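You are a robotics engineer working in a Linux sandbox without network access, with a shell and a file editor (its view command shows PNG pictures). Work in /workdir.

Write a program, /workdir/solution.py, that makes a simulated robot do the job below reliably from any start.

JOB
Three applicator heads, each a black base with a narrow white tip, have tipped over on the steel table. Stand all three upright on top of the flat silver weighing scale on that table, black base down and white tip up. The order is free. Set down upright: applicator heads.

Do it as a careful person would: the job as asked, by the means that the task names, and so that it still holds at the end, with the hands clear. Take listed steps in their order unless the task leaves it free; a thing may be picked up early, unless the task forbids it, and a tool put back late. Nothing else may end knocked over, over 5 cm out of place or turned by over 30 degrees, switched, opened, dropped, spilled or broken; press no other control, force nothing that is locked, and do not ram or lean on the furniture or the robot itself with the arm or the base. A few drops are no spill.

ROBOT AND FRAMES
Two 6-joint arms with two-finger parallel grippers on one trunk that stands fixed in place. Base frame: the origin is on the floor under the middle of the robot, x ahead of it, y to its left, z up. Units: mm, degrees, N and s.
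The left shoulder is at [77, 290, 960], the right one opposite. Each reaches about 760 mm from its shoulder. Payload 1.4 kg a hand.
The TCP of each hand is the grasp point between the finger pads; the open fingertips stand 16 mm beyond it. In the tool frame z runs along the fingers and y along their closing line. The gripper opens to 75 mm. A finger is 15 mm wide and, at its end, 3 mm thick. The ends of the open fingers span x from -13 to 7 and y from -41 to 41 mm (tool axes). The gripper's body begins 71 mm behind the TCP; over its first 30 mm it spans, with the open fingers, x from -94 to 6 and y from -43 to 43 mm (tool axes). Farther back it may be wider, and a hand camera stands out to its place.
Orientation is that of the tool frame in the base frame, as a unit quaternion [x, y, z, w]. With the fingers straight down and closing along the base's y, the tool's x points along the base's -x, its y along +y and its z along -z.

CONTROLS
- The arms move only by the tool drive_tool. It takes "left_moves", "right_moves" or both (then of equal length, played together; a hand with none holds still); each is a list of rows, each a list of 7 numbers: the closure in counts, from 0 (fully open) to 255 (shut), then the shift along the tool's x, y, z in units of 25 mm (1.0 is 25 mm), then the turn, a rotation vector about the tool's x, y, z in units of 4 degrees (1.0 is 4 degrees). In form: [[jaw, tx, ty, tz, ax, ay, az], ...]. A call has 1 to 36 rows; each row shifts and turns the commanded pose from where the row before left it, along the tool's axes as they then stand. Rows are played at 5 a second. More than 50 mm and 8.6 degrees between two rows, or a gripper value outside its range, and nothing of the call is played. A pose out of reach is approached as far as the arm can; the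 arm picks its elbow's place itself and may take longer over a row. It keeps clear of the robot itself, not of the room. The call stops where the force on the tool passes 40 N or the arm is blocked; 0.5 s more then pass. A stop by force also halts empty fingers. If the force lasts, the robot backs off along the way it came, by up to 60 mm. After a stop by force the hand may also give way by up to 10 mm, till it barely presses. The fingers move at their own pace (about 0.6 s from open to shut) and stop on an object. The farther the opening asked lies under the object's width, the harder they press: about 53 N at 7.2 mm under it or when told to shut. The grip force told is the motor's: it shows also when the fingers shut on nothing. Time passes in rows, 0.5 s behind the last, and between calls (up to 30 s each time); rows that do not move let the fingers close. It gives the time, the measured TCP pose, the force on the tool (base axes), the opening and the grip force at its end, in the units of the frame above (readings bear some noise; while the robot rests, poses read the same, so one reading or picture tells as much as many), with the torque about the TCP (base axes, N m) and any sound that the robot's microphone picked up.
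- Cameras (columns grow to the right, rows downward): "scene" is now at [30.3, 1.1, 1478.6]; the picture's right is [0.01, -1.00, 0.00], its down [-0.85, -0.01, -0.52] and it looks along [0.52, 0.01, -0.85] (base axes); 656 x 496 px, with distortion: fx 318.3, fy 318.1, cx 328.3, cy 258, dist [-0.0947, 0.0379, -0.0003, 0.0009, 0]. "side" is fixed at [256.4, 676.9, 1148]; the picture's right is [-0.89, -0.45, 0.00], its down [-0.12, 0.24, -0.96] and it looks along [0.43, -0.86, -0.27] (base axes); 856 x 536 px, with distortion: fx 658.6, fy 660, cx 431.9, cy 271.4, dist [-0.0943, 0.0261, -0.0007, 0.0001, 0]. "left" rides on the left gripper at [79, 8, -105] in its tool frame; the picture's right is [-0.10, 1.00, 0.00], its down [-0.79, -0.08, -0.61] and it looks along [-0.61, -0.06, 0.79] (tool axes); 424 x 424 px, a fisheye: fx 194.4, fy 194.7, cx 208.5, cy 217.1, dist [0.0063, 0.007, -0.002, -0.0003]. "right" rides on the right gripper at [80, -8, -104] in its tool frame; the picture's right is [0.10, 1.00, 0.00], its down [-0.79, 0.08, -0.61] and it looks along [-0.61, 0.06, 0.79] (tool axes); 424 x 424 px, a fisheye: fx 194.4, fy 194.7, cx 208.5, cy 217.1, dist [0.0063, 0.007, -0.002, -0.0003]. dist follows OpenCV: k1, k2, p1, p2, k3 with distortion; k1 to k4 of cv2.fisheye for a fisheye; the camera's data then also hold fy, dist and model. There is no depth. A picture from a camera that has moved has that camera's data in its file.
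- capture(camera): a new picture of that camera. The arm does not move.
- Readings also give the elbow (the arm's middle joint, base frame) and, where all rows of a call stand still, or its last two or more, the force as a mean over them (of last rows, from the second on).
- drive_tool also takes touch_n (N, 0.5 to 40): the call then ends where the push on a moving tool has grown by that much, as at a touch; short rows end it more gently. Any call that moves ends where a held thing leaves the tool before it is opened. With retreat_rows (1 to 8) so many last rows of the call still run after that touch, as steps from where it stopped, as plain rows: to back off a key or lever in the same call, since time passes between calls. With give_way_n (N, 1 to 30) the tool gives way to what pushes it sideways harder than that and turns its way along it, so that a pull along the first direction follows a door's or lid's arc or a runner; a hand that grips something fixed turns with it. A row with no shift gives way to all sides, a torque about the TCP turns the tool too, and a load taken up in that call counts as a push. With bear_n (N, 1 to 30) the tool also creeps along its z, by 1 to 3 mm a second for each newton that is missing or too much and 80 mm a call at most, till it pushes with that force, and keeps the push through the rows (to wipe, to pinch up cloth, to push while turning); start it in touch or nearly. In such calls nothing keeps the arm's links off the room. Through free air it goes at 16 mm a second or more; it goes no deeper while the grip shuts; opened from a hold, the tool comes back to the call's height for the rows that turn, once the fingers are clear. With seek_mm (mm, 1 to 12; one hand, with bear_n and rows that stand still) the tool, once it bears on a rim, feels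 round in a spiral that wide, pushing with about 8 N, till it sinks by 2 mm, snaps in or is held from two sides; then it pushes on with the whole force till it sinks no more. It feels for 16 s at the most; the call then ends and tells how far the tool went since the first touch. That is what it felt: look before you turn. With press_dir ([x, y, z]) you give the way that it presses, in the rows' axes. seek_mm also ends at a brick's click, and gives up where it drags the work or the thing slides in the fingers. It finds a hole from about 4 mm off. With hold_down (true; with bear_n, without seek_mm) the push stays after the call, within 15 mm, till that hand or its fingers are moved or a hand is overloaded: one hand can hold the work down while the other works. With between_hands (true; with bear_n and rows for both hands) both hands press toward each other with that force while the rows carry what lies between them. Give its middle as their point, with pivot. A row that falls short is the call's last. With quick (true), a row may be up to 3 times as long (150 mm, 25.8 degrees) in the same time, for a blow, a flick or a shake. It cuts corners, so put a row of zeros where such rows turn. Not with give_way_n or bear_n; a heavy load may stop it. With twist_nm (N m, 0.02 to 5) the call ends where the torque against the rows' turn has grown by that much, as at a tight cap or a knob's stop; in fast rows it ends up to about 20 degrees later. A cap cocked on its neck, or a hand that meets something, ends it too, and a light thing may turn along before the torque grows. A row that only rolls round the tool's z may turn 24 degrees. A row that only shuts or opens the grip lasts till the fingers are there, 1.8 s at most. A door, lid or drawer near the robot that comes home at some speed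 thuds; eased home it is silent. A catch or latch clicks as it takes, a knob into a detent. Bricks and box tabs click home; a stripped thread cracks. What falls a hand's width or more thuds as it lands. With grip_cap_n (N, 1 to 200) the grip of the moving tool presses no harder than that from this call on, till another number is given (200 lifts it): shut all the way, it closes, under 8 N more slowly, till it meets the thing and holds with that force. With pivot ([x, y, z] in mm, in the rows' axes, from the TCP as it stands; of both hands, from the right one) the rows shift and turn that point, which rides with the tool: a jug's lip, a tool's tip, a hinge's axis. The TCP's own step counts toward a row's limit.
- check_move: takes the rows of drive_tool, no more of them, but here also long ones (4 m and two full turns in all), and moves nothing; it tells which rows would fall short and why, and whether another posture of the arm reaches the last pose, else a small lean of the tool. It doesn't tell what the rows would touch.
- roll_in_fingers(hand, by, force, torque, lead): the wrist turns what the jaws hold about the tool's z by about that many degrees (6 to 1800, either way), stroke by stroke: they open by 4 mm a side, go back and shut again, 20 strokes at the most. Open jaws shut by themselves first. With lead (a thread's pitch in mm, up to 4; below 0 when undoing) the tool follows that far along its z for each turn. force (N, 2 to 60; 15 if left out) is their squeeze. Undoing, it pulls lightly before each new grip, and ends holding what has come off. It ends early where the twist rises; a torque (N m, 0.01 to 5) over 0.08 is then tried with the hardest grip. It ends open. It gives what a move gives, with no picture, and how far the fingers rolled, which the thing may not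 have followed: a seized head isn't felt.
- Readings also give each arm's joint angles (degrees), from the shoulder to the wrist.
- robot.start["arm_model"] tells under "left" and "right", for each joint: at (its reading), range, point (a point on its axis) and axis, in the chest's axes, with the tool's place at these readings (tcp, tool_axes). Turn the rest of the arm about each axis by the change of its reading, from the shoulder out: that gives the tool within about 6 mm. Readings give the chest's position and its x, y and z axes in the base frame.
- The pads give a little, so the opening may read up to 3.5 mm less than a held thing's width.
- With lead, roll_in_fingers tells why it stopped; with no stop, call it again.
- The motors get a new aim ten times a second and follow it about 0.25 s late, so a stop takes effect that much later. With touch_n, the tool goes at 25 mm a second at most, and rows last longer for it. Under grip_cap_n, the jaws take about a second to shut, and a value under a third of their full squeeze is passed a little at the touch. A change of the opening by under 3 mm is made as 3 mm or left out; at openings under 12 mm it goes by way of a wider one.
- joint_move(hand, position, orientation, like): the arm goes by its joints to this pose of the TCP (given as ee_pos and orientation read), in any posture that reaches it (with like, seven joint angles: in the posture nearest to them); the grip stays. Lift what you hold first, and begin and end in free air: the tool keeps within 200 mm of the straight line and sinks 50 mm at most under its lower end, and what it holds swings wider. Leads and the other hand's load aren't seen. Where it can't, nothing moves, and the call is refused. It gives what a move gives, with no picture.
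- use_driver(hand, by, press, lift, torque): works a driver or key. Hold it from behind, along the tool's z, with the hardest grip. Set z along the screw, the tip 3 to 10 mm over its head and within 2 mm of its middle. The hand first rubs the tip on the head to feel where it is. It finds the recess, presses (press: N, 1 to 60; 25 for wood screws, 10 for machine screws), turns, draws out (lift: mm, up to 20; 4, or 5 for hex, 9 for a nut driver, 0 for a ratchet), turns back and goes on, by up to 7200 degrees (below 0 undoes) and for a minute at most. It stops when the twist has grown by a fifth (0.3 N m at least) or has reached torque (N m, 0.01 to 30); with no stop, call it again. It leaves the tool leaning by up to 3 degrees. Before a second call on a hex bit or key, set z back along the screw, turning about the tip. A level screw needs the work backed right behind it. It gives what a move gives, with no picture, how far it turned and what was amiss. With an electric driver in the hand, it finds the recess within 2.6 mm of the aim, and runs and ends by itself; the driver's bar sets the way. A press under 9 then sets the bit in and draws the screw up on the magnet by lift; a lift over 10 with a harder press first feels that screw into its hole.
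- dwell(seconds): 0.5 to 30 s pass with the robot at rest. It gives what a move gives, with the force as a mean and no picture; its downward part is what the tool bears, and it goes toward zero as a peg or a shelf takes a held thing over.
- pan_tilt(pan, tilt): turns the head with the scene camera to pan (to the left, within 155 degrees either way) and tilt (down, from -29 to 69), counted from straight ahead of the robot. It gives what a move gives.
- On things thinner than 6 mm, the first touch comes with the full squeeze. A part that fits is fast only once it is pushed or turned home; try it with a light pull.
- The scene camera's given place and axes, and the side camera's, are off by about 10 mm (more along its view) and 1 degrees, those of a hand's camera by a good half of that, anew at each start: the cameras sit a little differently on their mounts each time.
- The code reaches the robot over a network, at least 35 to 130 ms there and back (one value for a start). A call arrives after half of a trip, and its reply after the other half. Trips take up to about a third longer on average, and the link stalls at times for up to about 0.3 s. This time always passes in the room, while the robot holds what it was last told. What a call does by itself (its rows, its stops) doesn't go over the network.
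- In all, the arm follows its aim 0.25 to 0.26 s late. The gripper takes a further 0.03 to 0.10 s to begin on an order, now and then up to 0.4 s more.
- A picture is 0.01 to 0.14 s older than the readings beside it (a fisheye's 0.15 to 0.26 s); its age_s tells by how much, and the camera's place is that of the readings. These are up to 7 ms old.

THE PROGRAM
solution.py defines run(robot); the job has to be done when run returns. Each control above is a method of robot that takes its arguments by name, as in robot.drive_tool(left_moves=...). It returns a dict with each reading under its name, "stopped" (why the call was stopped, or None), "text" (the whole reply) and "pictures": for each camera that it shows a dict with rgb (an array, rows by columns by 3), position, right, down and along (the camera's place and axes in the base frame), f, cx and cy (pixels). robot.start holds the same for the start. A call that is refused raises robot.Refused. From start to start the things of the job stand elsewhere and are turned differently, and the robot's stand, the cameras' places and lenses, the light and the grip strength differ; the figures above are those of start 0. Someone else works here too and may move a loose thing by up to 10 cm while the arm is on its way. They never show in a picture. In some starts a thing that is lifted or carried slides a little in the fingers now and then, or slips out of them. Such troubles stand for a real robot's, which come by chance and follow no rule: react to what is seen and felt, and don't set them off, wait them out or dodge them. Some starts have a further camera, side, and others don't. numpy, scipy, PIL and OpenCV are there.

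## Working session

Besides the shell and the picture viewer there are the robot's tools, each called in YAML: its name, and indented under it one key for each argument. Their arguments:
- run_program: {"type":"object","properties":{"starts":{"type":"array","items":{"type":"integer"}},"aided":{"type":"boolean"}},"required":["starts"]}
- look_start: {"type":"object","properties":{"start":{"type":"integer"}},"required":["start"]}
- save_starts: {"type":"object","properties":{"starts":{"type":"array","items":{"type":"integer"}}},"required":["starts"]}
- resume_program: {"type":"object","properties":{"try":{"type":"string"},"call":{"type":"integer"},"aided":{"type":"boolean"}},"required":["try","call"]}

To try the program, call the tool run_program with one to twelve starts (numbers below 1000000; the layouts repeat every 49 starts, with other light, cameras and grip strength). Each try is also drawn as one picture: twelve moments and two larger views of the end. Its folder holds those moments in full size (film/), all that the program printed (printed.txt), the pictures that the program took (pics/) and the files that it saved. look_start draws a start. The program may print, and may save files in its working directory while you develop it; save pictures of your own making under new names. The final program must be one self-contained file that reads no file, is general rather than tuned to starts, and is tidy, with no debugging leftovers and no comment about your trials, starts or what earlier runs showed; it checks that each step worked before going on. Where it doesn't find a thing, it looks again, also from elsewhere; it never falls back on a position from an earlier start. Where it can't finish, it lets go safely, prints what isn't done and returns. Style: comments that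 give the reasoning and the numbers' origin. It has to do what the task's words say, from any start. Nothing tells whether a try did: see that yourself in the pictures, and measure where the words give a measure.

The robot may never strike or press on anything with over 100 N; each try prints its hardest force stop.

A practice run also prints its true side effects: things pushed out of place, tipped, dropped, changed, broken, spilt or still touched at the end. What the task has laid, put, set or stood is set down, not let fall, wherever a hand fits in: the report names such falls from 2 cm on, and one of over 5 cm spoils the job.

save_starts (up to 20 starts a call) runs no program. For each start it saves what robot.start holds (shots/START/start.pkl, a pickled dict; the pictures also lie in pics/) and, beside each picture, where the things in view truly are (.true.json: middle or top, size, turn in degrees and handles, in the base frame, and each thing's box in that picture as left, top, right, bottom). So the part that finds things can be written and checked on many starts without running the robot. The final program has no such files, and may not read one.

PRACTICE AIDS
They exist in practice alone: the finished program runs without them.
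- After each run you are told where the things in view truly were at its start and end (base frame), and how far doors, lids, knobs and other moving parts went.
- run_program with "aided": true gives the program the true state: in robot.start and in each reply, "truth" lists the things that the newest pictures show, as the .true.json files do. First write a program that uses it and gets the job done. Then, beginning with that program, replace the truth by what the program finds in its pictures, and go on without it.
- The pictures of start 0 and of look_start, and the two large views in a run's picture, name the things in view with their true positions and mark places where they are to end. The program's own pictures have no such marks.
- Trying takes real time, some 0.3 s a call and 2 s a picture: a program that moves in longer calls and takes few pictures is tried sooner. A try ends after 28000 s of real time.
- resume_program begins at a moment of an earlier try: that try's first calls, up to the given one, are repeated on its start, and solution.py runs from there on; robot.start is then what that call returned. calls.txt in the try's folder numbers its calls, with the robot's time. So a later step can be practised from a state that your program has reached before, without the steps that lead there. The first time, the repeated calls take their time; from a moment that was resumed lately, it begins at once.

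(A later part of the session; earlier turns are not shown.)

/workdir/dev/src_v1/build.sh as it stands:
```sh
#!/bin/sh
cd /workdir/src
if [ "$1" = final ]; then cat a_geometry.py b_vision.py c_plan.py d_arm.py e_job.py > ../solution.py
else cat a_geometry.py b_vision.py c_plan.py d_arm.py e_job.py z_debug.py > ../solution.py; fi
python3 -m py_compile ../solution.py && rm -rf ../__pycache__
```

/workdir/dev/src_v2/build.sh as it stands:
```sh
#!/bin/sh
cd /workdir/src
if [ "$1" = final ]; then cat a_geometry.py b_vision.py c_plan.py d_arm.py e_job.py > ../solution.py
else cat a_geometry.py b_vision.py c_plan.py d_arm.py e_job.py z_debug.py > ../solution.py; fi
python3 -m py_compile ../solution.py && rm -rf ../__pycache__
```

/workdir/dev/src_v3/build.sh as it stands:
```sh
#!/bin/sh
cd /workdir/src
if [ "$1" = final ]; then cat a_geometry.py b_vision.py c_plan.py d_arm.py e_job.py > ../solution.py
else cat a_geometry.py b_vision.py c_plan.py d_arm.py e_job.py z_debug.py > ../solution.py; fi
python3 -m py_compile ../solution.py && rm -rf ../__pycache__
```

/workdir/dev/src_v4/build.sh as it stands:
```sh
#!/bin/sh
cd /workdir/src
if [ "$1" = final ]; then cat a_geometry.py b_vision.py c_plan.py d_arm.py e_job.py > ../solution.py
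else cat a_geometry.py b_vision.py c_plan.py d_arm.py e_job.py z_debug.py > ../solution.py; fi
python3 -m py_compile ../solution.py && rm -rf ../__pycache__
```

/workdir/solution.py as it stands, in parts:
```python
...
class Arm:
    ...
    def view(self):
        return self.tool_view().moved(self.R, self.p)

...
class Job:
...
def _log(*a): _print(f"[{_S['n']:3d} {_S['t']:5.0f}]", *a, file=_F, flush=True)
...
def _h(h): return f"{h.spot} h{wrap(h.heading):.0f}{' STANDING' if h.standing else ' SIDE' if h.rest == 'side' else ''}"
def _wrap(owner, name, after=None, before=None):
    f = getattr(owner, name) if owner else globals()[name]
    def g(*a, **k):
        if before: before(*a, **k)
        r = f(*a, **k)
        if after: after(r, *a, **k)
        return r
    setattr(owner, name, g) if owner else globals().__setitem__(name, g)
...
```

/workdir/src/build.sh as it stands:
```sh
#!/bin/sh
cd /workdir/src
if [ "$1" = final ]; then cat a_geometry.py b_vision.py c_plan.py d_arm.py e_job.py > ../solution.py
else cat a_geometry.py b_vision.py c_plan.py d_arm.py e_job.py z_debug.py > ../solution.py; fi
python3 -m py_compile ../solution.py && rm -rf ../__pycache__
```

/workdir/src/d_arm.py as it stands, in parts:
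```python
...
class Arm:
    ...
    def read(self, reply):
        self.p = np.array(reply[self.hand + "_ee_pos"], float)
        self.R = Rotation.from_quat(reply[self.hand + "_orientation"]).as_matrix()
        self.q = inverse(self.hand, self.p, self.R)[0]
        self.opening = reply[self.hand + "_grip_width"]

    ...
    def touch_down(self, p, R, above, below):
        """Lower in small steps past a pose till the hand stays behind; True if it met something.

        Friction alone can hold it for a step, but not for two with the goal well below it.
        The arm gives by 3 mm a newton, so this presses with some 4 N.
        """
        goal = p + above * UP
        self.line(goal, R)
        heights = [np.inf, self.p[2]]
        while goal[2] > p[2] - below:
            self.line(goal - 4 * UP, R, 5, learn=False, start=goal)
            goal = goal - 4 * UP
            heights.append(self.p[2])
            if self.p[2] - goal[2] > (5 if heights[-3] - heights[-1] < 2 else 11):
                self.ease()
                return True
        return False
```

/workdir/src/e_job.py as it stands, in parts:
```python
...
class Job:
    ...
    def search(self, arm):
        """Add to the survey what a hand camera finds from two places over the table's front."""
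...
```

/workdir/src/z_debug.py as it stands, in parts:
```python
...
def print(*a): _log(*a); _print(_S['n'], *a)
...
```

```bash
cd /workdir; cat > dev/touch.py <<'E'
import re,sys,glob
import numpy as np
rows=[]
for f in sorted(glob.glob('runs/0[12][0-9]_start*/log.txt')):
    if int(f[5:8])<int(sys.argv[1]): continue
    L=open(f).read().split('\n'); kind=None
    for i,l in enumerate(L):
        if 'STAND ' in l and '] STAND' in l: kind='S'
        if '] FETCH' in l: kind='F'
        m=re.search(r'touch (\w+) \[(.*)\]',l)
        if m:
            d=np.array(m.group(2).split(),float)
            st=[]
            j=i-1
            while ' err ' in L[j] and len(st)<20:
                e=np.array(re.search(r'err \[(.*?)\]',L[j]).group(1).split(),float); z=float(re.search(r'at \[(.*?)\]',L[j]).group(1).split()[2])
                st.append((z,e[2])); j-=1
            st=st[::-1]
            rows.append((f[5:-8],kind,m.group(1),d[2],st))
for k in 'SF':
    z=np.array([r[3] for r in rows if r[1]==k]); print(k,len(z),np.percentile(z,[0,2,10,50,90,98,100]))
for r in rows:
    st=r[4]; z=[s[0] for s in st]
    flag = len(z)>=3 and max(z[-3:])-z[-1]>=2 and st[-1][1]<=11
    if r[3]>12 or r[2]!='True' or flag: print(r[0],r[1],r[2],r[3],'NEWDIFF' if flag else '',' '.join(f'{a:.1f}({b:.1f})' for a,b in st[-6:]))
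E
python3 dev/touch.py 16
```

```text
S 190 [-9.2   -2.972  1.93   7.2   13.74  17.098 22.1  ]
F 192 [-3.9   -2.436 -0.1    1.5    5.29  11.172 15.   ]
016_start50001 S True 13.3  848.2(-0.5) 841.9(1.2) 835.8(-0.9) 835.6(2.9) 835.3(6.6)
016_start50022 S True 14.4  856.5(-1.7) 851.0(0.8) 844.3(-1.9) 844.1(1.9) 843.9(5.7)
016_start50043 S True 14.5  857.5(1.1) 847.8(-0.6) 845.2(0.8) 844.0(3.6) 844.1(7.7)
017_start70123 S True 15.4  866.6(1.7) 858.6(1.7) 853.7(0.8) 853.3(4.4) 853.0(8.1)
017_start70369 S True 13.6  853.9(2.5) 853.6(6.2) 848.8(5.4) 846.3(6.9) 846.0(10.6) 845.6(14.2)
017_start70369 S True 15.6  854.9(-3.4) 854.0(3.7) 847.2(0.9) 847.0(4.7) 846.9(8.6)
017_start70738 S True 13.5  863.6(-0.3) 859.5(3.6) 852.8(0.9) 850.5(2.6) 850.1(6.2) 850.1(10.2)
017_start70738 S True 15.9  861.1(-1.4) 857.9(3.4) 854.0(3.5) 851.9(5.4) 851.5(9.0) 851.3(12.8)
017_start70984 S True 13.1  863.5(-9.6) 871.8(6.7) 858.4(-2.7) 858.8(1.7) 859.1(6.0)
017_start70984 S True 14.6  866.1(-5.8) 864.1(0.2) 861.5(1.6) 859.4(3.5) 859.2(7.3) 859.3(11.4)
017_start71353 S True 12.2  851.5(-9.3) 852.5(-0.3) 851.4(2.6) 846.6(1.8) 846.3(5.5) 846.0(9.2)
018_start149993 S True 17.8  861.0(-2.4) 854.7(-0.7) 854.2(2.8) 853.9(6.5)
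018_start177147 F True 15.0  820.4(-2.6) 822.5(-2.9) 820.2(4.8) 820.1(8.7) 819.8(12.4)
019_start50022 S True 14.4  853.6(-3.5) 849.7(0.6) 845.3(0.2) 844.7(3.6) 844.6(7.5)
019_start50022 S True 14.4  853.8(0.9) 847.5(2.6) 842.4(1.5) 840.4(3.5) 840.0(7.1) 839.5(10.6)
022_start300028 F True 14.0  819.1(2.7) 818.8(6.4) 818.6(10.2)
022_start300041 S True 13.4  855.5(-2.0) 846.7(-2.8) 844.3(-1.2) 843.7(2.2) 843.5(6.0)
022_start300049 F True 14.9 NEWDIFF 832.1(0.9) 833.9(6.7) 831.5(8.3)
022_start300069 S True 18.5  845.5(-4.5) 842.1(0.1) 841.2(3.2) 841.3(7.3)
022_start300069 S True 16.2  849.4(-0.1) 843.0(1.5) 839.4(1.9) 839.2(5.7) 838.8(9.3)
022_start300069 S True 12.3  860.6(0.3) 851.4(-0.9) 849.5(1.2) 845.7(1.4) 845.5(5.2) 845.1(8.8)
022_start300074 S True 14.5  858.5(-2.7) 858.3(5.1) 848.8(-0.4) 848.5(3.3) 848.2(7.0)
022_start300100 S True 12.2  867.2(-5.8) 871.0(6.0) 858.1(-2.9) 858.2(1.2) 858.0(5.0)
022_start300100 S True 12.7  874.8(3.7) 864.5(1.4) 857.3(-1.8) 856.7(1.6) 856.7(5.6)
022_start50022 S True 15.5  852.8(-1.7) 846.3(-0.2) 843.0(0.5) 842.8(4.3) 842.7(8.2)
022_start50022 S True 16.5  848.8(-1.9) 841.4(-1.3) 840.2(1.5) 839.6(4.9) 839.3(8.6)
023_start407256 S True 14.1  859.2(0.0) 856.6(1.4) 850.7(-0.5) 848.4(1.2) 848.3(5.1) 848.0(8.8)
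023_start409070 S True 13.7  854.7(1.5) 845.5(-3.7) 842.8(-2.4) 842.4(1.2) 842.1(4.9) 841.7(8.5)
023_start410884 S True 21.8 NEWDIFF 855.2(1.2) 840.8(-3.2) 845.0(5.0) 841.4(5.4)
023_start410884 S True 16.9  866.3(-1.3) 856.1(-1.5) 850.4(-3.2) 849.8(0.2) 849.7(4.1) 849.4(7.8)
023_start414514 S True 14.9  850.2(1.3) 847.5(2.6) 841.7(0.8) 839.5(2.6) 839.2(6.3) 838.6(9.7)
023_start419967 S True 12.4  841.8(-2.1) 839.5(-0.4) 833.9(-2.0) 832.2(0.3) 831.9(4.0) 831.9(8.0)
023_start419967 S True 22.1  870.2(-1.9) 858.6(-3.5) 858.6(0.5) 858.5(4.4) 858.5(8.4)
```

```bash
cd /workdir; grep -n -E "spot|STAND|FETCH|DRAG|Setback|SURVEY|touch" runs/023_start403624/log.txt | cut -c1-200
```

```text
4:[  4     8] SURVEY edge 482.0 ['[620.3 250.2 800. ] h-88', '[692.1 -65.  800. ] h-86', '[593.3 -66.2 800. ] h-89'] 
8:[  6    14]    fit 0.51 [605.4 -55.  817.5] h-78 STANDING d [12.1 11.2 17.5] lean [-0.7 -0.1] 
12:[  7    14] FETCH right o60 tilt34 cost13 -> [534.9 -68.  810. ] h-82
34:[ 26    41]    touch True [2.3 0.9 0.1]
39:[ 30    50] SURVEY edge 482.0 ['[523.5 -67.  800. ] h-82', '[620.3 250.2 800. ] h-88', '[692.3 -64.9 800. ] h-86'] 
43:[ 32    55]    fit 0.54 [544.  -41.8 803.9] h94 STANDING d [ 6.5 30.6 -6. ] lean [-0.6  0.1] 
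47:[ 33    55] STAND right o48 tilt32 cost6
48:[ 33    55]   spot [644.4  51.1 827.3] az31 tilt55 of 67 inset50
62:[ 43    72]   spot [644.4  51.1 827.3] az31 tilt55 of 67 inset50
67:[ 46    78]   spot [590.7 111.2 827.3] az8 tilt67 of 70 inset50
77:[ 56    93]    touch True [2.4 2.2 7.9]
82:[ 59    97]    fit 0.80 [596.5 119.  835.5] h14 STANDING d [3.4 5.6 0.3] lean [ 0.  -2.4] 
85:[ 61   103] SURVEY edge 482.0 ['[590.1 117.2 818. ] h16 STANDING DONE', '[620.3 250.1 800. ] h-88', '[692.1 -65.  800. ] h-87'] 
89:[ 63   110]    fit 0.49 [706.3 -55.8 821.9] h-78 STANDING d [ 2.3 11.9 12.6] lean [3.6 0.1] 
93:[ 64   110] DRAG right o0 tilt54 cost0 [-141.5  -23.    -0. ]
105:[ 73   133] SURVEY edge 482.0 ['[590.  117.3 818. ] h17 STANDING DONE', '[620.3 250.1 800. ] h-88', '[557.1 -86.9 800. ] h-72'] 
109:[ 75   138]    fit 0.52 [579.2 -65.2 802. ] h-75 STANDING d [  7.7  31.1 -15.1] lean [ 2.9 -0. ] 
113:[ 76   138] FETCH right o60 tilt26 cost10 -> [536.1 -68.  808.3] h-82
135:[ 95   164]    touch True [ 1.4  0.6 -0.1]
140:[ 99   172] SURVEY edge 482.0 ['[590.1 117.4 818. ] h19 STANDING DONE', '[620.3 250.2 800. ] h-88', '[523.8 -66.9 800. ] h-82'] 
144:[101   178]    fit 0.55 [544.7 -41.4 803.1] h95 STANDING d [ 5.8 29.6 -5.1] lean [-0.   0.1] 
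148:[102   178] STAND right o48 tilt32 cost6
149:[102   178]   spot [645.5  42.7 827.3] az30 tilt55 of 67 inset40
163:[112   195]   spot [645.5  42.7 827.3] az30 tilt55 of 67 inset40
168:[115   202]   spot [584.7  40.  827.3] az18 tilt65 of 68 inset50
177:[124   214]    touch True [2.  1.6 9.1]
182:[127   218]    fit 0.85 [588.2  48.4 837. ] h24 STANDING d [1.4 6.7 0.6] lean [-1.2 -1.8] 
185:[129   224] SURVEY edge 482.0 ['[590.  117.4 818. ] h18 STANDING DONE', '[581.5  49.1 818. ] h20 STANDING DONE', '[620.3 250.1 800. ] h-88'] 
189:[131   229]    fit 0.50 [628.9 257.8 817.3] h-78 STANDING d [-2.8 10.9 17.3] lean [-1.9  1.4] 
193:[132   229] FETCH left o60 tilt34 cost13 -> [577.8 296.  802.6] h-112
218:[154   260]    touch True [2.6 1.  3. ]
223:[158   268] SURVEY edge 482.0 ['[590.1 117.5 818. ] h17 STANDING DONE', '[581.5  49.1 818. ] h19 STANDING DONE', '[558.5 307.9 800. ] h-116'] 
227:[160   272]    fit 0.56 [597.5 303.3 797. ] h57 STANDING d [15.3  9.6 -5.6] lean [ 2.4 -0.1] 
231:[161   272] STAND left o56 tilt35 cost0
232:[161   272]   spot [557.  113.6 822.7] az-21 tilt56 of 59 inset30
248:[173   292]   spot [557.  113.6 822.7] az-21 tilt57 of 60 inset30
253:[176   298]   spot [557.  113.6 822.7] az-21 tilt57 of 60 inset30
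265:[188   314]    touch True [ 3.4 -1.1 -5. ]
270:[191   318]    fit 0.73 [556.9 104.1 816.2] h-9 STANDING d [-3.6 -8.3 -1.5] lean [3.1 4.5] 
273:[193   322] SURVEY edge 482.0 ['[590.3 117.3 818. ] h13 STANDING DONE', '[581.5  49.  818. ] h19 STANDING DONE', '[551.6 125.4 818. ] h-20 STANDING DONE'] 
```

```bash
cd /workdir; cat >> dev/touch.py <<'E'
print()
free=[];fall=[]
for r in rows:
    st=r[4]; z=[s[0] for s in st]
    for k in range(1,len(st)-1):
        if z[k]-z[-1]>3: free.append((st[k][1],r[0],r[1],' '.join(f'{a:.1f}({b:.1f})' for a,b in st[max(0,k-2):k+4])))
    if len(z)>=3 and max(z[-3:])-z[-1]>=2: fall.append((r[0],r[1],r[3],' '.join(f'{a:.1f}({b:.1f})' for a,b in st[-6:])))
    elif len(z)<3: fall.append((r[0],r[1],r[3],' '.join(f'{a:.1f}({b:.1f})' for a,b in st[-6:])))
free.sort(reverse=True)
print(len(free))
for f in free[:15]: print(f)
print('moving at touch')
for f in fall: print(f)
E
python3 dev/touch.py 16 | sed -n '/^$/,$p'
```

```text
955
(np.float64(7.5), '023_start401803', 'F', '819.7(2.5) 819.0(5.8) 816.7(7.5) 814.0(8.8) 813.1(11.9)')
(np.float64(6.9), '022_start300039', 'S', '842.3(5.5) 835.7(6.9) 828.4(3.6) 824.5(3.7) 817.9(1.1)')
(np.float64(6.7), '017_start70984', 'S', '863.5(-9.6) 871.8(6.7) 858.4(-2.7) 858.8(1.7) 859.1(6.0)')
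(np.float64(6.5), '016_start50015', 'S', '862.9(1.8) 859.6(6.5) 851.0(1.9) 844.8(-0.3) 844.1(3.0)')
(np.float64(6.2), '017_start70369', 'S', '864.1(4.7) 853.9(2.5) 853.6(6.2) 848.8(5.4) 846.3(6.9) 846.0(10.6)')
(np.float64(6.1), '018_start233333', 'S', '857.3(2.4) 856.4(5.5) 853.0(6.1) 848.5(5.6) 842.9(4.0) 839.5(4.6)')
(np.float64(6.0), '022_start300100', 'S', '867.2(-5.8) 871.0(6.0) 858.1(-2.9) 858.2(1.2) 858.0(5.0)')
(np.float64(5.9), '023_start403624', 'S', '869.3(-4.6) 869.8(5.9) 858.7(-1.2) 852.7(-3.2) 850.2(-1.7)')
(np.float64(5.9), '022_start248832', 'S', '851.1(-3.7) 852.7(5.9) 837.7(-5.1) 834.6(-4.2) 831.1(-3.7)')
(np.float64(5.8), '023_start401803', 'F', '821.4(0.2) 819.7(2.5) 819.0(5.8) 816.7(7.5) 814.0(8.8) 813.1(11.9)')
(np.float64(5.6), '018_start233333', 'S', '856.4(5.5) 853.0(6.1) 848.5(5.6) 842.9(4.0) 839.5(4.6) 839.3(8.4)')
(np.float64(5.5), '023_start409070', 'S', '860.5(-3.7) 859.7(5.5) 848.5(-1.7) 843.4(-2.8) 843.4(1.2)')
(np.float64(5.5), '018_start233333', 'S', '863.5(0.6) 857.3(2.4) 856.4(5.5) 853.0(6.1) 848.5(5.6) 842.9(4.0)')
(np.float64(5.4), '017_start70369', 'S', '853.9(2.5) 853.6(6.2) 848.8(5.4) 846.3(6.9) 846.0(10.6) 845.6(14.2)')
(np.float64(5.3), '023_start407256', 'S', '874.3(1.9) 867.7(5.3) 858.2(-0.2) 855.1(0.7) 850.6(0.2)')
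moving at touch
('022_start300049', 'F', np.float64(14.9), '832.1(0.9) 833.9(6.7) 831.5(8.3)')
('023_start401803', 'F', np.float64(0.4), '821.4(0.2) 819.7(2.5) 819.0(5.8) 816.7(7.5) 814.0(8.8) 813.1(11.9)')
('023_start410884', 'S', np.float64(21.8), '855.2(1.2) 840.8(-3.2) 845.0(5.0) 841.4(5.4)')
```

```bash
cd /workdir; python3 - <<'E'
p='src/d_arm.py'; s=open(p).read()
s=s.replace("if self.p[2] - goal[2] > (5 if heights[-3] - heights[-1] < 2 else 11):","if self.p[2] - goal[2] > (7 if max(heights[-3:]) - heights[-1] < 2 else 11):")
s=s.replace("""        Friction alone can hold it for a step, but not for two with the goal well below it.
        The arm gives by 3 mm a newton, so this presses with some 4 N.""","""        Friction alone can hold it for a step and up to 8 mm over its goal, but hardly for
        two steps. The arm gives by 3 mm a newton, so this presses with some 4 N.""")
open(p,'w').write(s)
E
cat dev/z_dist.py; cat dev/brief.sh; cat dev/dist.py
```

```text
# ---- emulated troubles
_rng = np.random.default_rng(int(__import__('time').time()))
_H = dict(survey=0, down=0, stand=0, follow=0, blind=False)
_MAX_SETBACKS = 10
_fh = find_heads
def find_heads(view, scale, edge):
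    hs = _fh(view, scale, edge)
    if not view.fisheye and _H['survey'] < 4 and 'H5' in _ON:
        _H['survey'] += 1; hs = sorted(hs, key=lambda h: h.spot[1])[:-1]
    return hs
_cd = Job.come_down
def come_down(s, arm, head, *a):
    _H['down'] += 1
    if _H['down'] == 1 and 'H3' in _ON:
        head = head.shifted(55 * level(_rng.uniform(150, 270))); _log('HOOK head belief moved', head.spot)
    return _cd(s, arm, head, *a)
Job.come_down = come_down
_st = Job.stand
def stand(s, *a):
    _H['stand'] += 1; _H['follow'] = 0; _H['in'] = True; _H['last'] = len(s.survey.done) == 2
    try: return _st(s, *a)
    finally: _H['in'] = False
Job.stand = stand
_fs = Job.follow_scale
def follow_scale(s, view):
    if not _H.get('in'): return _fs(s, view)
    _H['follow'] += 1
    if _H['stand'] == 2 and 'H2' in _ON:
        if _H['follow'] == 1:
            sc = s.survey.scale; s.survey.scale = Scale(np.r_[s.survey.edge + 95, -150, SCALE_TOP], 90.); _log('HOOK blind, scale belief', s.survey.scale)
        return True
    r = _fs(s, view)
    if _H['stand'] == 1 and _H['follow'] == 1 and 'H1' in _ON:
        sc = s.survey.scale; s.survey.scale = Scale(sc.middle + _rng.uniform(50, 100) * level(_rng.choice([-90, 90, 45, -45])), sc.heading + _rng.uniform(-10, 10)); _log('HOOK scale belief', s.survey.scale)
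    return r
Job.follow_scale = follow_scale
_lg = Job.let_go
def let_go(s, arm):
    if _H.get('in') and _H['last'] and 'H4' in _ON and not _H.get('toppled'):
        _H['toppled'] = True; _log('HOOK topple')
        arm.line(arm.p + 6 * UP, arm.R @ about(1, 22))
    return _lg(s, arm)
Job.let_go = let_go
#!/bin/sh
# brief.sh RUNPREFIX : one line of moves per try
for d in /workdir/runs/$1*; do
  printf "%s: " $(basename $d)
  grep -E '\] (STAND|FETCH|DRAG|Setback|All three|Not done)|SOUND|touch ' $d/log.txt | sed -E 's/^\[ *([0-9]+) +[0-9]+\] +//; s/^STAND (.).* w([0-9]+).*tilt([0-9]+) cost([0-9]+)/S\1/; s/^FETCH (.)[a-z]* w([0-9]+)[^ ]* tilt([0-9]+).*/F\1\2t\3/; s/^DRAG (.).* tilt([0-9]+).*/D\1\2/; s/^touch True.* \[? *(-?[0-9]+)\.[0-9 ]*\]/(\1)/; s/^All three.*/OK/; s/^Setback: (.*)/<\1>/' | tr '\n' ' '
  echo
done
import re,glob,sys,numpy as np
def vec(s): return np.array([float(x) for x in s.split()])
for d in sorted(sum((glob.glob(f'/workdir/runs/{a}*') for a in sys.argv[1:]),[])):
    last=None; acted=0; sc=None; out=[]; L=open(d+'/log.txt').read().split('\n'); w0=None
    for k,l in enumerate(L):
        if 'in place' in l: acted=1
        m=re.search(r'scale \(\) \S+ \[(.*?)\]',l)
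        if m:
            s=vec(m[1])
            if sc is not None and np.linalg.norm(s-sc)>6: out.append(f'{l[:11]} scale {s-sc}')
            sc=s
        if 'SURVEY' in l:
            T=np.array([vec(x) for x in re.findall(r"'\[(.*?)\]",l)])
            if last is not None and len(T) and len(last):
                n=sum(np.linalg.norm(last-t,axis=1).min()>6 for t in T)
                if n>acted: out.append(f'{l[:11]} heads {last.tolist()} -> {T.tolist()}')
            last=T; acted=0
        m=re.search(r'grip 0 -> (\S+)',l)
        if m: w0=float(m[1])
        elif ' grip ' in l: w0=None
        m=re.search(r'err .* w(\S+) F',l)
        if m and w0 and abs(float(m[1])-w0)>0.8: out.append(f'{l[:11]} width {w0}->{m[1]}'); w0=float(m[1])
        m=re.search(r'fit (\S+) .* d \[(.*?)\] lean \[(.*?)\]',l)
        if m and k+1<len(L) and ' spot ' in L[k+1] and (np.linalg.norm(vec(m[2]))>6 or abs(vec(m[3])[0])>7 or float(m[1])<0.7): out.append(f'{l[:11]} load {m[1]} d {vec(m[2])} lean {vec(m[3])}')
        if 'STOP' in l or 'SOUND' in l or 'Setback' in l: out.append(l[:120])
    if out: print(d[-14:],*out,sep='\n   ')
```

```bash
cd /workdir; cat > dev/z_search.py <<'E'

# ---- emulated trouble: the scene camera misses the last lying head
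_MAX_SETBACKS = 10
_fh = find_heads
_J = {}
_init = Job.__init__
def _i(s, r): _J['job'] = s; _init(s, r)
Job.__init__ = _i
def find_heads(view, scale, edge):
    hs = _fh(view, scale, edge)
    if not view.fisheye and len(_J['job'].stood) >= 2:
        hs = [h for h in hs if h.standing]
    if view.fisheye: _log('HAND FINDS', [_h(h) for h in hs])
    return hs
_wrap(Job, 'search', before=lambda s, arm: _log('SEARCH', arm.hand))
E
src/build.sh; cat dev/z_search.py >> solution.py; python3 -m py_compile solution.py && echo ok
```

```text
ok
```

run_program:
  starts: [50001,70123,300074,409070]

```text
start 50001: the program ran to its end; ended at 307 s after 145 calls; force stops 0; side effects: none; picture: runs/024_start50001/film.png
truly, at the start (base frame, mm): applicator head middle [600.0, -132.0, 807.0], turned 0.0 degrees; parts scale middle [648.0, 36.0, 809.0], turned -108.0 degrees; applicator head middle [630.0, 188.0, 807.0], turned 0.0 degrees; applicator head middle [700.0, -132.0, 807.0], turned 0.0 degrees; parts scale tare button middle [549.0, 10.0, 819.0], slid to -0.0 (shut 0.0, open 2.0)
truly, at the end (base frame, mm): applicator head middle [683.0, -6.0, 840.0], turned 118.0 degrees; parts scale middle [648.0, 36.0, 809.0], turned -108.0 degrees; applicator head middle [630.0, 188.0, 807.0], turned 0.0 degrees; applicator head middle [619.0, 17.0, 840.0], turned 114.0 degrees; empty tray middle [706.0, -480.0, 807.0], turned -90.0 degrees
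truly, parts that move: parts scale tare button slides from 0 (shut) to 2 (open) mm: -0 at the start, -0 to -0 on the way, -0 at the end; spray bottle trigger turns from 0 (shut) to 20 (open) degrees: -0 at the start, -0 to -0 on the way, -0 at the end; inspection lamp switch slides from 0 (shut) to 2 (open) mm: -0 at the start, -0 to -0 on the way, -0 at the end
114 Setback: this arm has no way to move the head.
131 Setback: this arm has no way to move the head.
145 Not done: 1 of the 3 heads could not be stood upright on the scale.

start 70123: the program ran to its end; ended at 368 s after 182 calls; force stops 0; side effects: none; picture: runs/024_start70123/film.png
truly, at the start (base frame, mm): applicator head middle [600.0, -182.0, 807.0], turned 0.0 degrees; parts scale middle [669.0, -4.0, 809.0], turned 87.0 degrees; applicator head middle [630.0, 138.0, 807.0], turned 0.0 degrees; applicator head middle [700.0, -182.0, 807.0], turned 0.0 degrees
truly, at the end (base frame, mm): applicator head middle [665.0, -24.0, 840.0], turned 113.0 degrees; parts scale middle [669.0, -4.0, 809.0], turned 87.0 degrees; applicator head middle [630.0, 138.0, 807.0], turned 0.0 degrees; applicator head middle [608.0, -37.0, 840.0], turned 113.0 degrees
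truly, parts that move: parts scale tare button slides from 0 (shut) to 2 (open) mm: -0 at the start, -0 to -0 on the way, -0 at the end; spray bottle trigger turns from 0 (shut) to 20 (open) degrees: -0 at the start, -0 to -0 on the way, -0 at the end
119 Setback: the head has been moved.
135 Setback: the hand camera does not find the head.
151 Setback: the hand camera does not find the head.
168 Setback: this arm has no way to move the head.
182 Not done: 1 of the 3 heads could not be stood upright on the scale.

start 300074: the program ran to its end; ended at 490 s after 230 calls; force stops 0; side effects: none; picture: runs/024_start300074/film.png
truly, at the start (base frame, mm): applicator head middle [650.0, -182.0, 807.0], turned 0.0 degrees; parts scale middle [632.0, -28.0, 809.0], turned -104.0 degrees; applicator head middle [680.0, 138.0, 807.0], turned 0.0 degrees; applicator head middle [750.0, -182.0, 807.0], turned 0.0 degrees; parts scale tare button middle [535.0, -61.0, 819.0], slid to -0.0 (shut 0.0, open 2.0)
truly, at the end (base frame, mm): applicator head middle [654.0, -1.0, 840.0], turned 74.0 degrees; parts scale middle [632.0, -28.0, 809.0], turned -104.0 degrees; applicator head middle [680.0, 138.0, 807.0], turned 0.0 degrees; applicator head middle [621.0, -57.0, 840.0], turned 111.0 degrees
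truly, parts that move: parts scale tare button slides from 0 (shut) to 2 (open) mm: -0 at the start, -0 to -0 on the way, -0 at the end; spray bottle trigger turns from 0 (shut) to 20 (open) degrees: -0 at the start, -0 to -0 on the way, -0 at the end
148 Setback: this arm has no way to move the head.
165 Setback: this arm has no way to move the head.
182 Setback: the head has been moved.
199 Setback: this arm has no way to move the head.
216 Setback: this arm has no way to move the head.
230 Not done: 1 of the 3 heads could not be stood upright on the scale.

start 409070: the program ran to its end; ended at 362 s after 175 calls; force stops 0; side effects: none; picture: runs/024_start409070/film.png
truly, at the start (base frame, mm): applicator head middle [600.0, -182.0, 807.0], turned 0.0 degrees; parts scale middle [666.0, -29.0, 809.0], turned 180.0 degrees; applicator head middle [630.0, 138.0, 807.0], turned 0.0 degrees; applicator head middle [700.0, -182.0, 807.0], turned 0.0 degrees; parts scale tare button middle [611.0, 57.0, 819.0], slid to -0.0 (shut 0.0, open 2.0)
truly, at the end (base frame, mm): applicator head middle [694.0, -73.0, 840.0], turned 109.0 degrees; parts scale middle [666.0, -29.0, 809.0], turned 180.0 degrees; applicator head middle [630.0, 138.0, 807.0], turned 0.0 degrees; applicator head middle [634.0, -84.0, 840.0], turned 113.0 degrees
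truly, parts that move: parts scale tare button slides from 0 (shut) to 2 (open) mm: -0 at the start, -0 to -0 on the way, -0 at the end; spray bottle trigger turns from 0 (shut) to 20 (open) degrees: -0 at the start, -0 to -0 on the way, -0 at the end
144 Setback: this arm has no way to move the head.
161 Setback: this arm has no way to move the head.
175 Not done: 1 of the 3 heads could not be stood upright on the scale.
```

```bash
cd /workdir; for s in 50001 70123 300074 409070; do echo == $s; awk '/SEARCH/{f=1} f' runs/024_start$s/log.txt | grep -v -E " fit | err |scale \(" | cut -c1-200 | head -24; done
```

```text
== 50001
[106   189] SEARCH left
[108   195] HAND FINDS ['[642.3 163.4 800. ] h-90', '[626.8  -9.5 818. ] h25 STANDING', '[690.7 -34.8 818. ] h34 STANDING', '[ 578.9 -346.7  800. ] h-89']
[110   202] HAND FINDS ['[643.2 170.  800. ] h-91', '[712.5 -54.7 818. ] h36 STANDING', '[639.4 -22.1 818. ] h28 STANDING']
[111   212] SURVEY edge 500.0 ['[697.  -16.5 818. ] h30 STANDING DONE', '[632.8   8.4 818. ] h22 STANDING DONE', '[642.3 163.4 800. ] h-90'] 
[114   216]   inspected left [636.4 182.5 802.8] h-92 offset [-5.9 19.1  2.8]
[114   216] Setback: this arm has no way to move the head.
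[123   235] SEARCH left
[125   241] HAND FINDS ['[644.1 157.9 800. ] h-90', '[628.3 -14.  818. ] h26 STANDING', '[692.3 -39.8 818. ] h33 STANDING', '[ 578.3 -341.9  800. ] h-90']
[127   251] HAND FINDS ['[645.8 164.1 800. ] h-91', '[709.7 -55.4 818. ] h37 STANDING', '[643.  -30.9 818. ] h26 STANDING']
[128   262] SURVEY edge 500.0 ['[697.  -16.3 818. ] h30 STANDING DONE', '[632.9   8.6 818. ] h22 STANDING DONE', '[644.1 157.9 800. ] h-90'] 
[131   266]   inspected left [637.1 183.2 802.5] h-91 offset [-5.9 19.1  2.8]
[131   266] Setback: this arm has no way to move the head.
[140   283] SEARCH left
[142   288] HAND FINDS ['[644.2 157.3 800. ] h-90', '[627.8 -14.7 818. ] h26 STANDING', '[711.  -56.1 818. ] h21 STANDING', '[ 576.4 -345.2  800. ] h-91']
[144   298] HAND FINDS ['[645.1 164.5 800. ] h-91', '[640.9 -27.3 818. ] h27 STANDING', '[711.5 -56.8 818. ] h36 STANDING']
[145   307] SURVEY edge 500.0 ['[697.2 -16.4 818. ] h30 STANDING DONE', '[632.8   8.5 818. ] h25 STANDING DONE', '[644.2 157.3 800. ] h-90'] 
[145   307] Not done: 1 of the 3 heads could not be stood upright on the scale.
[145   307] end
== 70123
[111   191] SEARCH left
[113   196] HAND FINDS ['[692.6 -71.8 818. ] h-56', '[621.  128.4 800. ] h-90']
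[115   201] HAND FINDS ['[626.5 136.8 800. ] h-89', '[617.4 -71.1 818. ] h30 STANDING', '[680.9 -56.9 818. ] h28 STANDING']
[116   208] SURVEY edge 474.0 ['[654.2 -12.5 818. ] h29 STANDING DONE', '[596.9 -26.2 818. ] h23 STANDING DONE', '[621.  128.4 800. ] h-90'] 
[119   212] Setback: the head has been moved.
[128   230] SEARCH left
[130   236] HAND FINDS ['[675.5 -55.6 818. ] h-55', '[619.4 128.7 800. ] h-91', '[618.1 -76.7 800. ] h26 STANDING']
[132   241] HAND FINDS ['[624.4 138.6 800. ] h-90', '[682.7 -57.6 818. ] h32 STANDING', '[620.3 -74.7 800. ] h27 STANDING']
[133   250] SURVEY edge 474.0 ['[654.6 -12.7 818. ] h30 STANDING DONE', '[597.1 -26.1 818. ] h22 STANDING DONE', '[675.5 -55.6 818. ] h-55'] 
[135   254] Setback: the hand camera does not find the head.
[144   272] SEARCH left
[146   278] HAND FINDS ['[674.5 -55.2 818. ] h-55', '[619.6 128.3 800. ] h-90', '[611.3 -68.9 818. ] h30 STANDING']
[148   282] HAND FINDS ['[624.6 137.4 800. ] h-90', '[679.9 -56.6 818. ] h28 STANDING', '[619.2 -75.2 800. ] h28 STANDING']
[149   290] SURVEY edge 474.0 ['[654.6 -12.5 818. ] h30 STANDING DONE', '[597.  -26.1 818. ] h22 STANDING DONE', '[674.5 -55.2 818. ] h-55'] 
[151   295] Setback: the hand camera does not find the head.
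[160   311] SEARCH left
[162   316] HAND FINDS ['[619.8 128.4 800. ] h-90', '[672.2 -53.2 818. ] h-56', '[613.8 -72.  818. ] h30 STANDING']
[164   321] HAND FINDS ['[623.  138.8 800. ] h-90', '[679.7 -56.  818. ] h31 STANDING', '[618.9 -74.6 800. ] h28 STANDING']
[165   328] SURVEY edge 474.0 ['[654.7 -12.6 818. ] h30 STANDING DONE', '[597.1 -26.2 818. ] h23 STANDING DONE', '[619.8 128.4 800. ] h-90'] 
[168   332]   inspected left [640.9 128.3 810.6] h-91 offset [21.9 -6.9 -0. ]
[168   332] Setback: this arm has no way to move the head.
[177   349] SEARCH left
[179   355] HAND FINDS ['[679.9 -58.9 818. ] h-55', '[619.3 128.9 800. ] h-90', '[610.5 -67.4 818. ] h31 STANDING']
[181   359] HAND FINDS ['[623.6 138.4 800. ] h-90', '[681.5 -57.7 818. ] h30 STANDING', '[619.7 -75.3 800. ] h28 STANDING']
== 300074
[140   242] SEARCH left
[142   248] HAND FINDS ['[686.9 120.1 800. ] h-93', '[617. -88. 818.] h18 STANDING', '[648.1 -19.9 818. ] h-23 STANDING']
[144   256] HAND FINDS ['[658.9 -58.8 818. ] h-72', '[677.  124.6 800. ] h-94', '[607.8 -91.8 818. ] h18 STANDING']
[145   265] SURVEY edge 538.0 ['[654.2  -1.8 818. ] h-15 STANDING DONE', '[621.  -57.3 818. ] h20 STANDING DONE', '[686.9 120.1 800. ] h-93'] 
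[148   270]   inspected left [682.4 129.4 806.9] h-94 offset [-4.5  9.3  6.9]
[148   270] Setback: this arm has no way to move the head.
[157   289] SEARCH left
[159   295] HAND FINDS ['[697.9 113.8 800. ] h-93', '[656.2 -24.4 818. ] h-24 STANDING', '[625.4 -92.1 818. ] h19 STANDING']
[161   302] HAND FINDS ['[667.1 -64.7 818. ] h-72', '[686.7 117.5 800. ] h-94', '[616.  -97.6 818. ] h17 STANDING', '[596.2 520.5 800. ] h50 SIDE']
[162   311] SURVEY edge 538.0 ['[654.5  -1.7 818. ] h-16 STANDING DONE', '[621.4 -57.4 818. ] h21 STANDING DONE', '[697.9 113.8 800. ] h-93'] 
[165   316]   inspected left [683.5 129.2 806.7] h-94 offset [-4.5  9.3  6.9]
[165   316] Setback: this arm has no way to move the head.
[174   333] SEARCH left
[176   340] HAND FINDS ['[674.9 -51.8 818. ] h-60', '[695.3 114.  800. ] h-93', '[623.9 -90.4 818. ] h19 STANDING']
[178   346] HAND FINDS ['[669.3 -65.8 818. ] h-72', '[686.4 118.7 800. ] h-94', '[616.4 -94.3 818. ] h18 STANDING']
[179   354] SURVEY edge 538.0 ['[654.6  -1.9 818. ] h-19 STANDING DONE', '[621.1 -57.2 818. ] h20 STANDING DONE', '[674.9 -51.8 818. ] h-60'] 
[182   359] Setback: the head has been moved.
[191   376] SEARCH left
[193   382] HAND FINDS ['[674.9 -50.7 818. ] h-60', '[695.2 114.5 800. ] h-93', '[624.5 -90.4 818. ] h19 STANDING', '[ 596.4 -362.9  800. ] h-94']
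[195   390] HAND FINDS ['[667.4 -64.1 818. ] h-72', '[687.7 117.8 800. ] h-93', '[616.4 -97.3 818. ] h19 STANDING']
[196   399] SURVEY edge 538.0 ['[654.2  -2.  818. ] h-19 STANDING DONE', '[621.4 -57.4 818. ] h20 STANDING DONE', '[674.9 -50.7 818. ] h-60'] 
[199   404]   inspected right [653.6 -30.2 803. ] h16 offset [4.9 3.  2.5]
[199   404] Setback: this arm has no way to move the head.
[208   421] SEARCH left
== 409070
[136   242] SEARCH left
[138   249] HAND FINDS ['[642. 131. 800.] h-88', '[ 660.2 -108.3  818. ] h28 STANDING', '[717.6 -90.5 818. ] h26 STANDING', '[ 585.5 -345.1  800. ] h-89']
[140   258] HAND FINDS ['[645.2 135.5 800. ] h-89', '[ 662.4 -109.8  818. ] h27 STANDING', '[721.4 -91.7 818. ] h29 STANDING', '[868.1 -47.8 800. ] h-55', '[ 858.7 -298.   800. ] h-38']
[141   269] SURVEY edge 496.0 ['[707.9 -71.5 818. ] h24 STANDING DONE', '[646.6 -82.8 818. ] h23 STANDING DONE', '[642. 131. 800.] h-88'] 
[144   273]   inspected left [635.8 135.1 798.4] h-90 offset [-6.2  4.1 -1.6]
[144   273] Setback: this arm has no way to move the head.
[153   292] SEARCH left
[155   298] HAND FINDS ['[640.8 131.1 800. ] h-88', '[ 661.4 -110.6  818. ] h28 STANDING', '[715.3 -88.8 818. ] h29 STANDING']
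[157   305] HAND FINDS ['[643.9 136.1 800. ] h-90', '[722.9 -94.6 818. ] h29 STANDING', '[ 663.6 -113.1  818. ] h27 STANDING', '[ 869.7 -313.8  800. ] h-41', '[566. 530. 800.] h48 SIDE']
[158   316] SURVEY edge 498.0 ['[707.7 -71.6 818. ] h25 STANDING DONE', '[646.7 -82.7 818. ] h22 STANDING DONE', '[640.8 131.1 800. ] h-88'] 
[161   320]   inspected left [635.6 134.2 798.7] h-89 offset [-5.2  3.1 -1.3]
[161   320] Setback: this arm has no way to move the head.
[170   338] SEARCH left
[172   344] HAND FINDS ['[640.2 132.1 800. ] h-87', '[ 660.7 -109.7  818. ] h29 STANDING', '[711.6 -85.1 818. ] h18 STANDING']
[174   352] HAND FINDS ['[644.2 136.1 800. ] h-89', '[ 662.1 -111.5  818. ] h27 STANDING', '[ 861.8 -303.6  800. ] h-39', '[706.2 -72.3 818. ] h26 STANDING']
[175   362] SURVEY edge 496.0 ['[708.  -71.5 818. ] h24 STANDING DONE', '[647.  -82.8 818. ] h25 STANDING DONE', '[640.2 132.1 800. ] h-87'] 
[175   362] Not done: 1 of the 3 heads could not be stood upright on the scale.
[175   362] end
```

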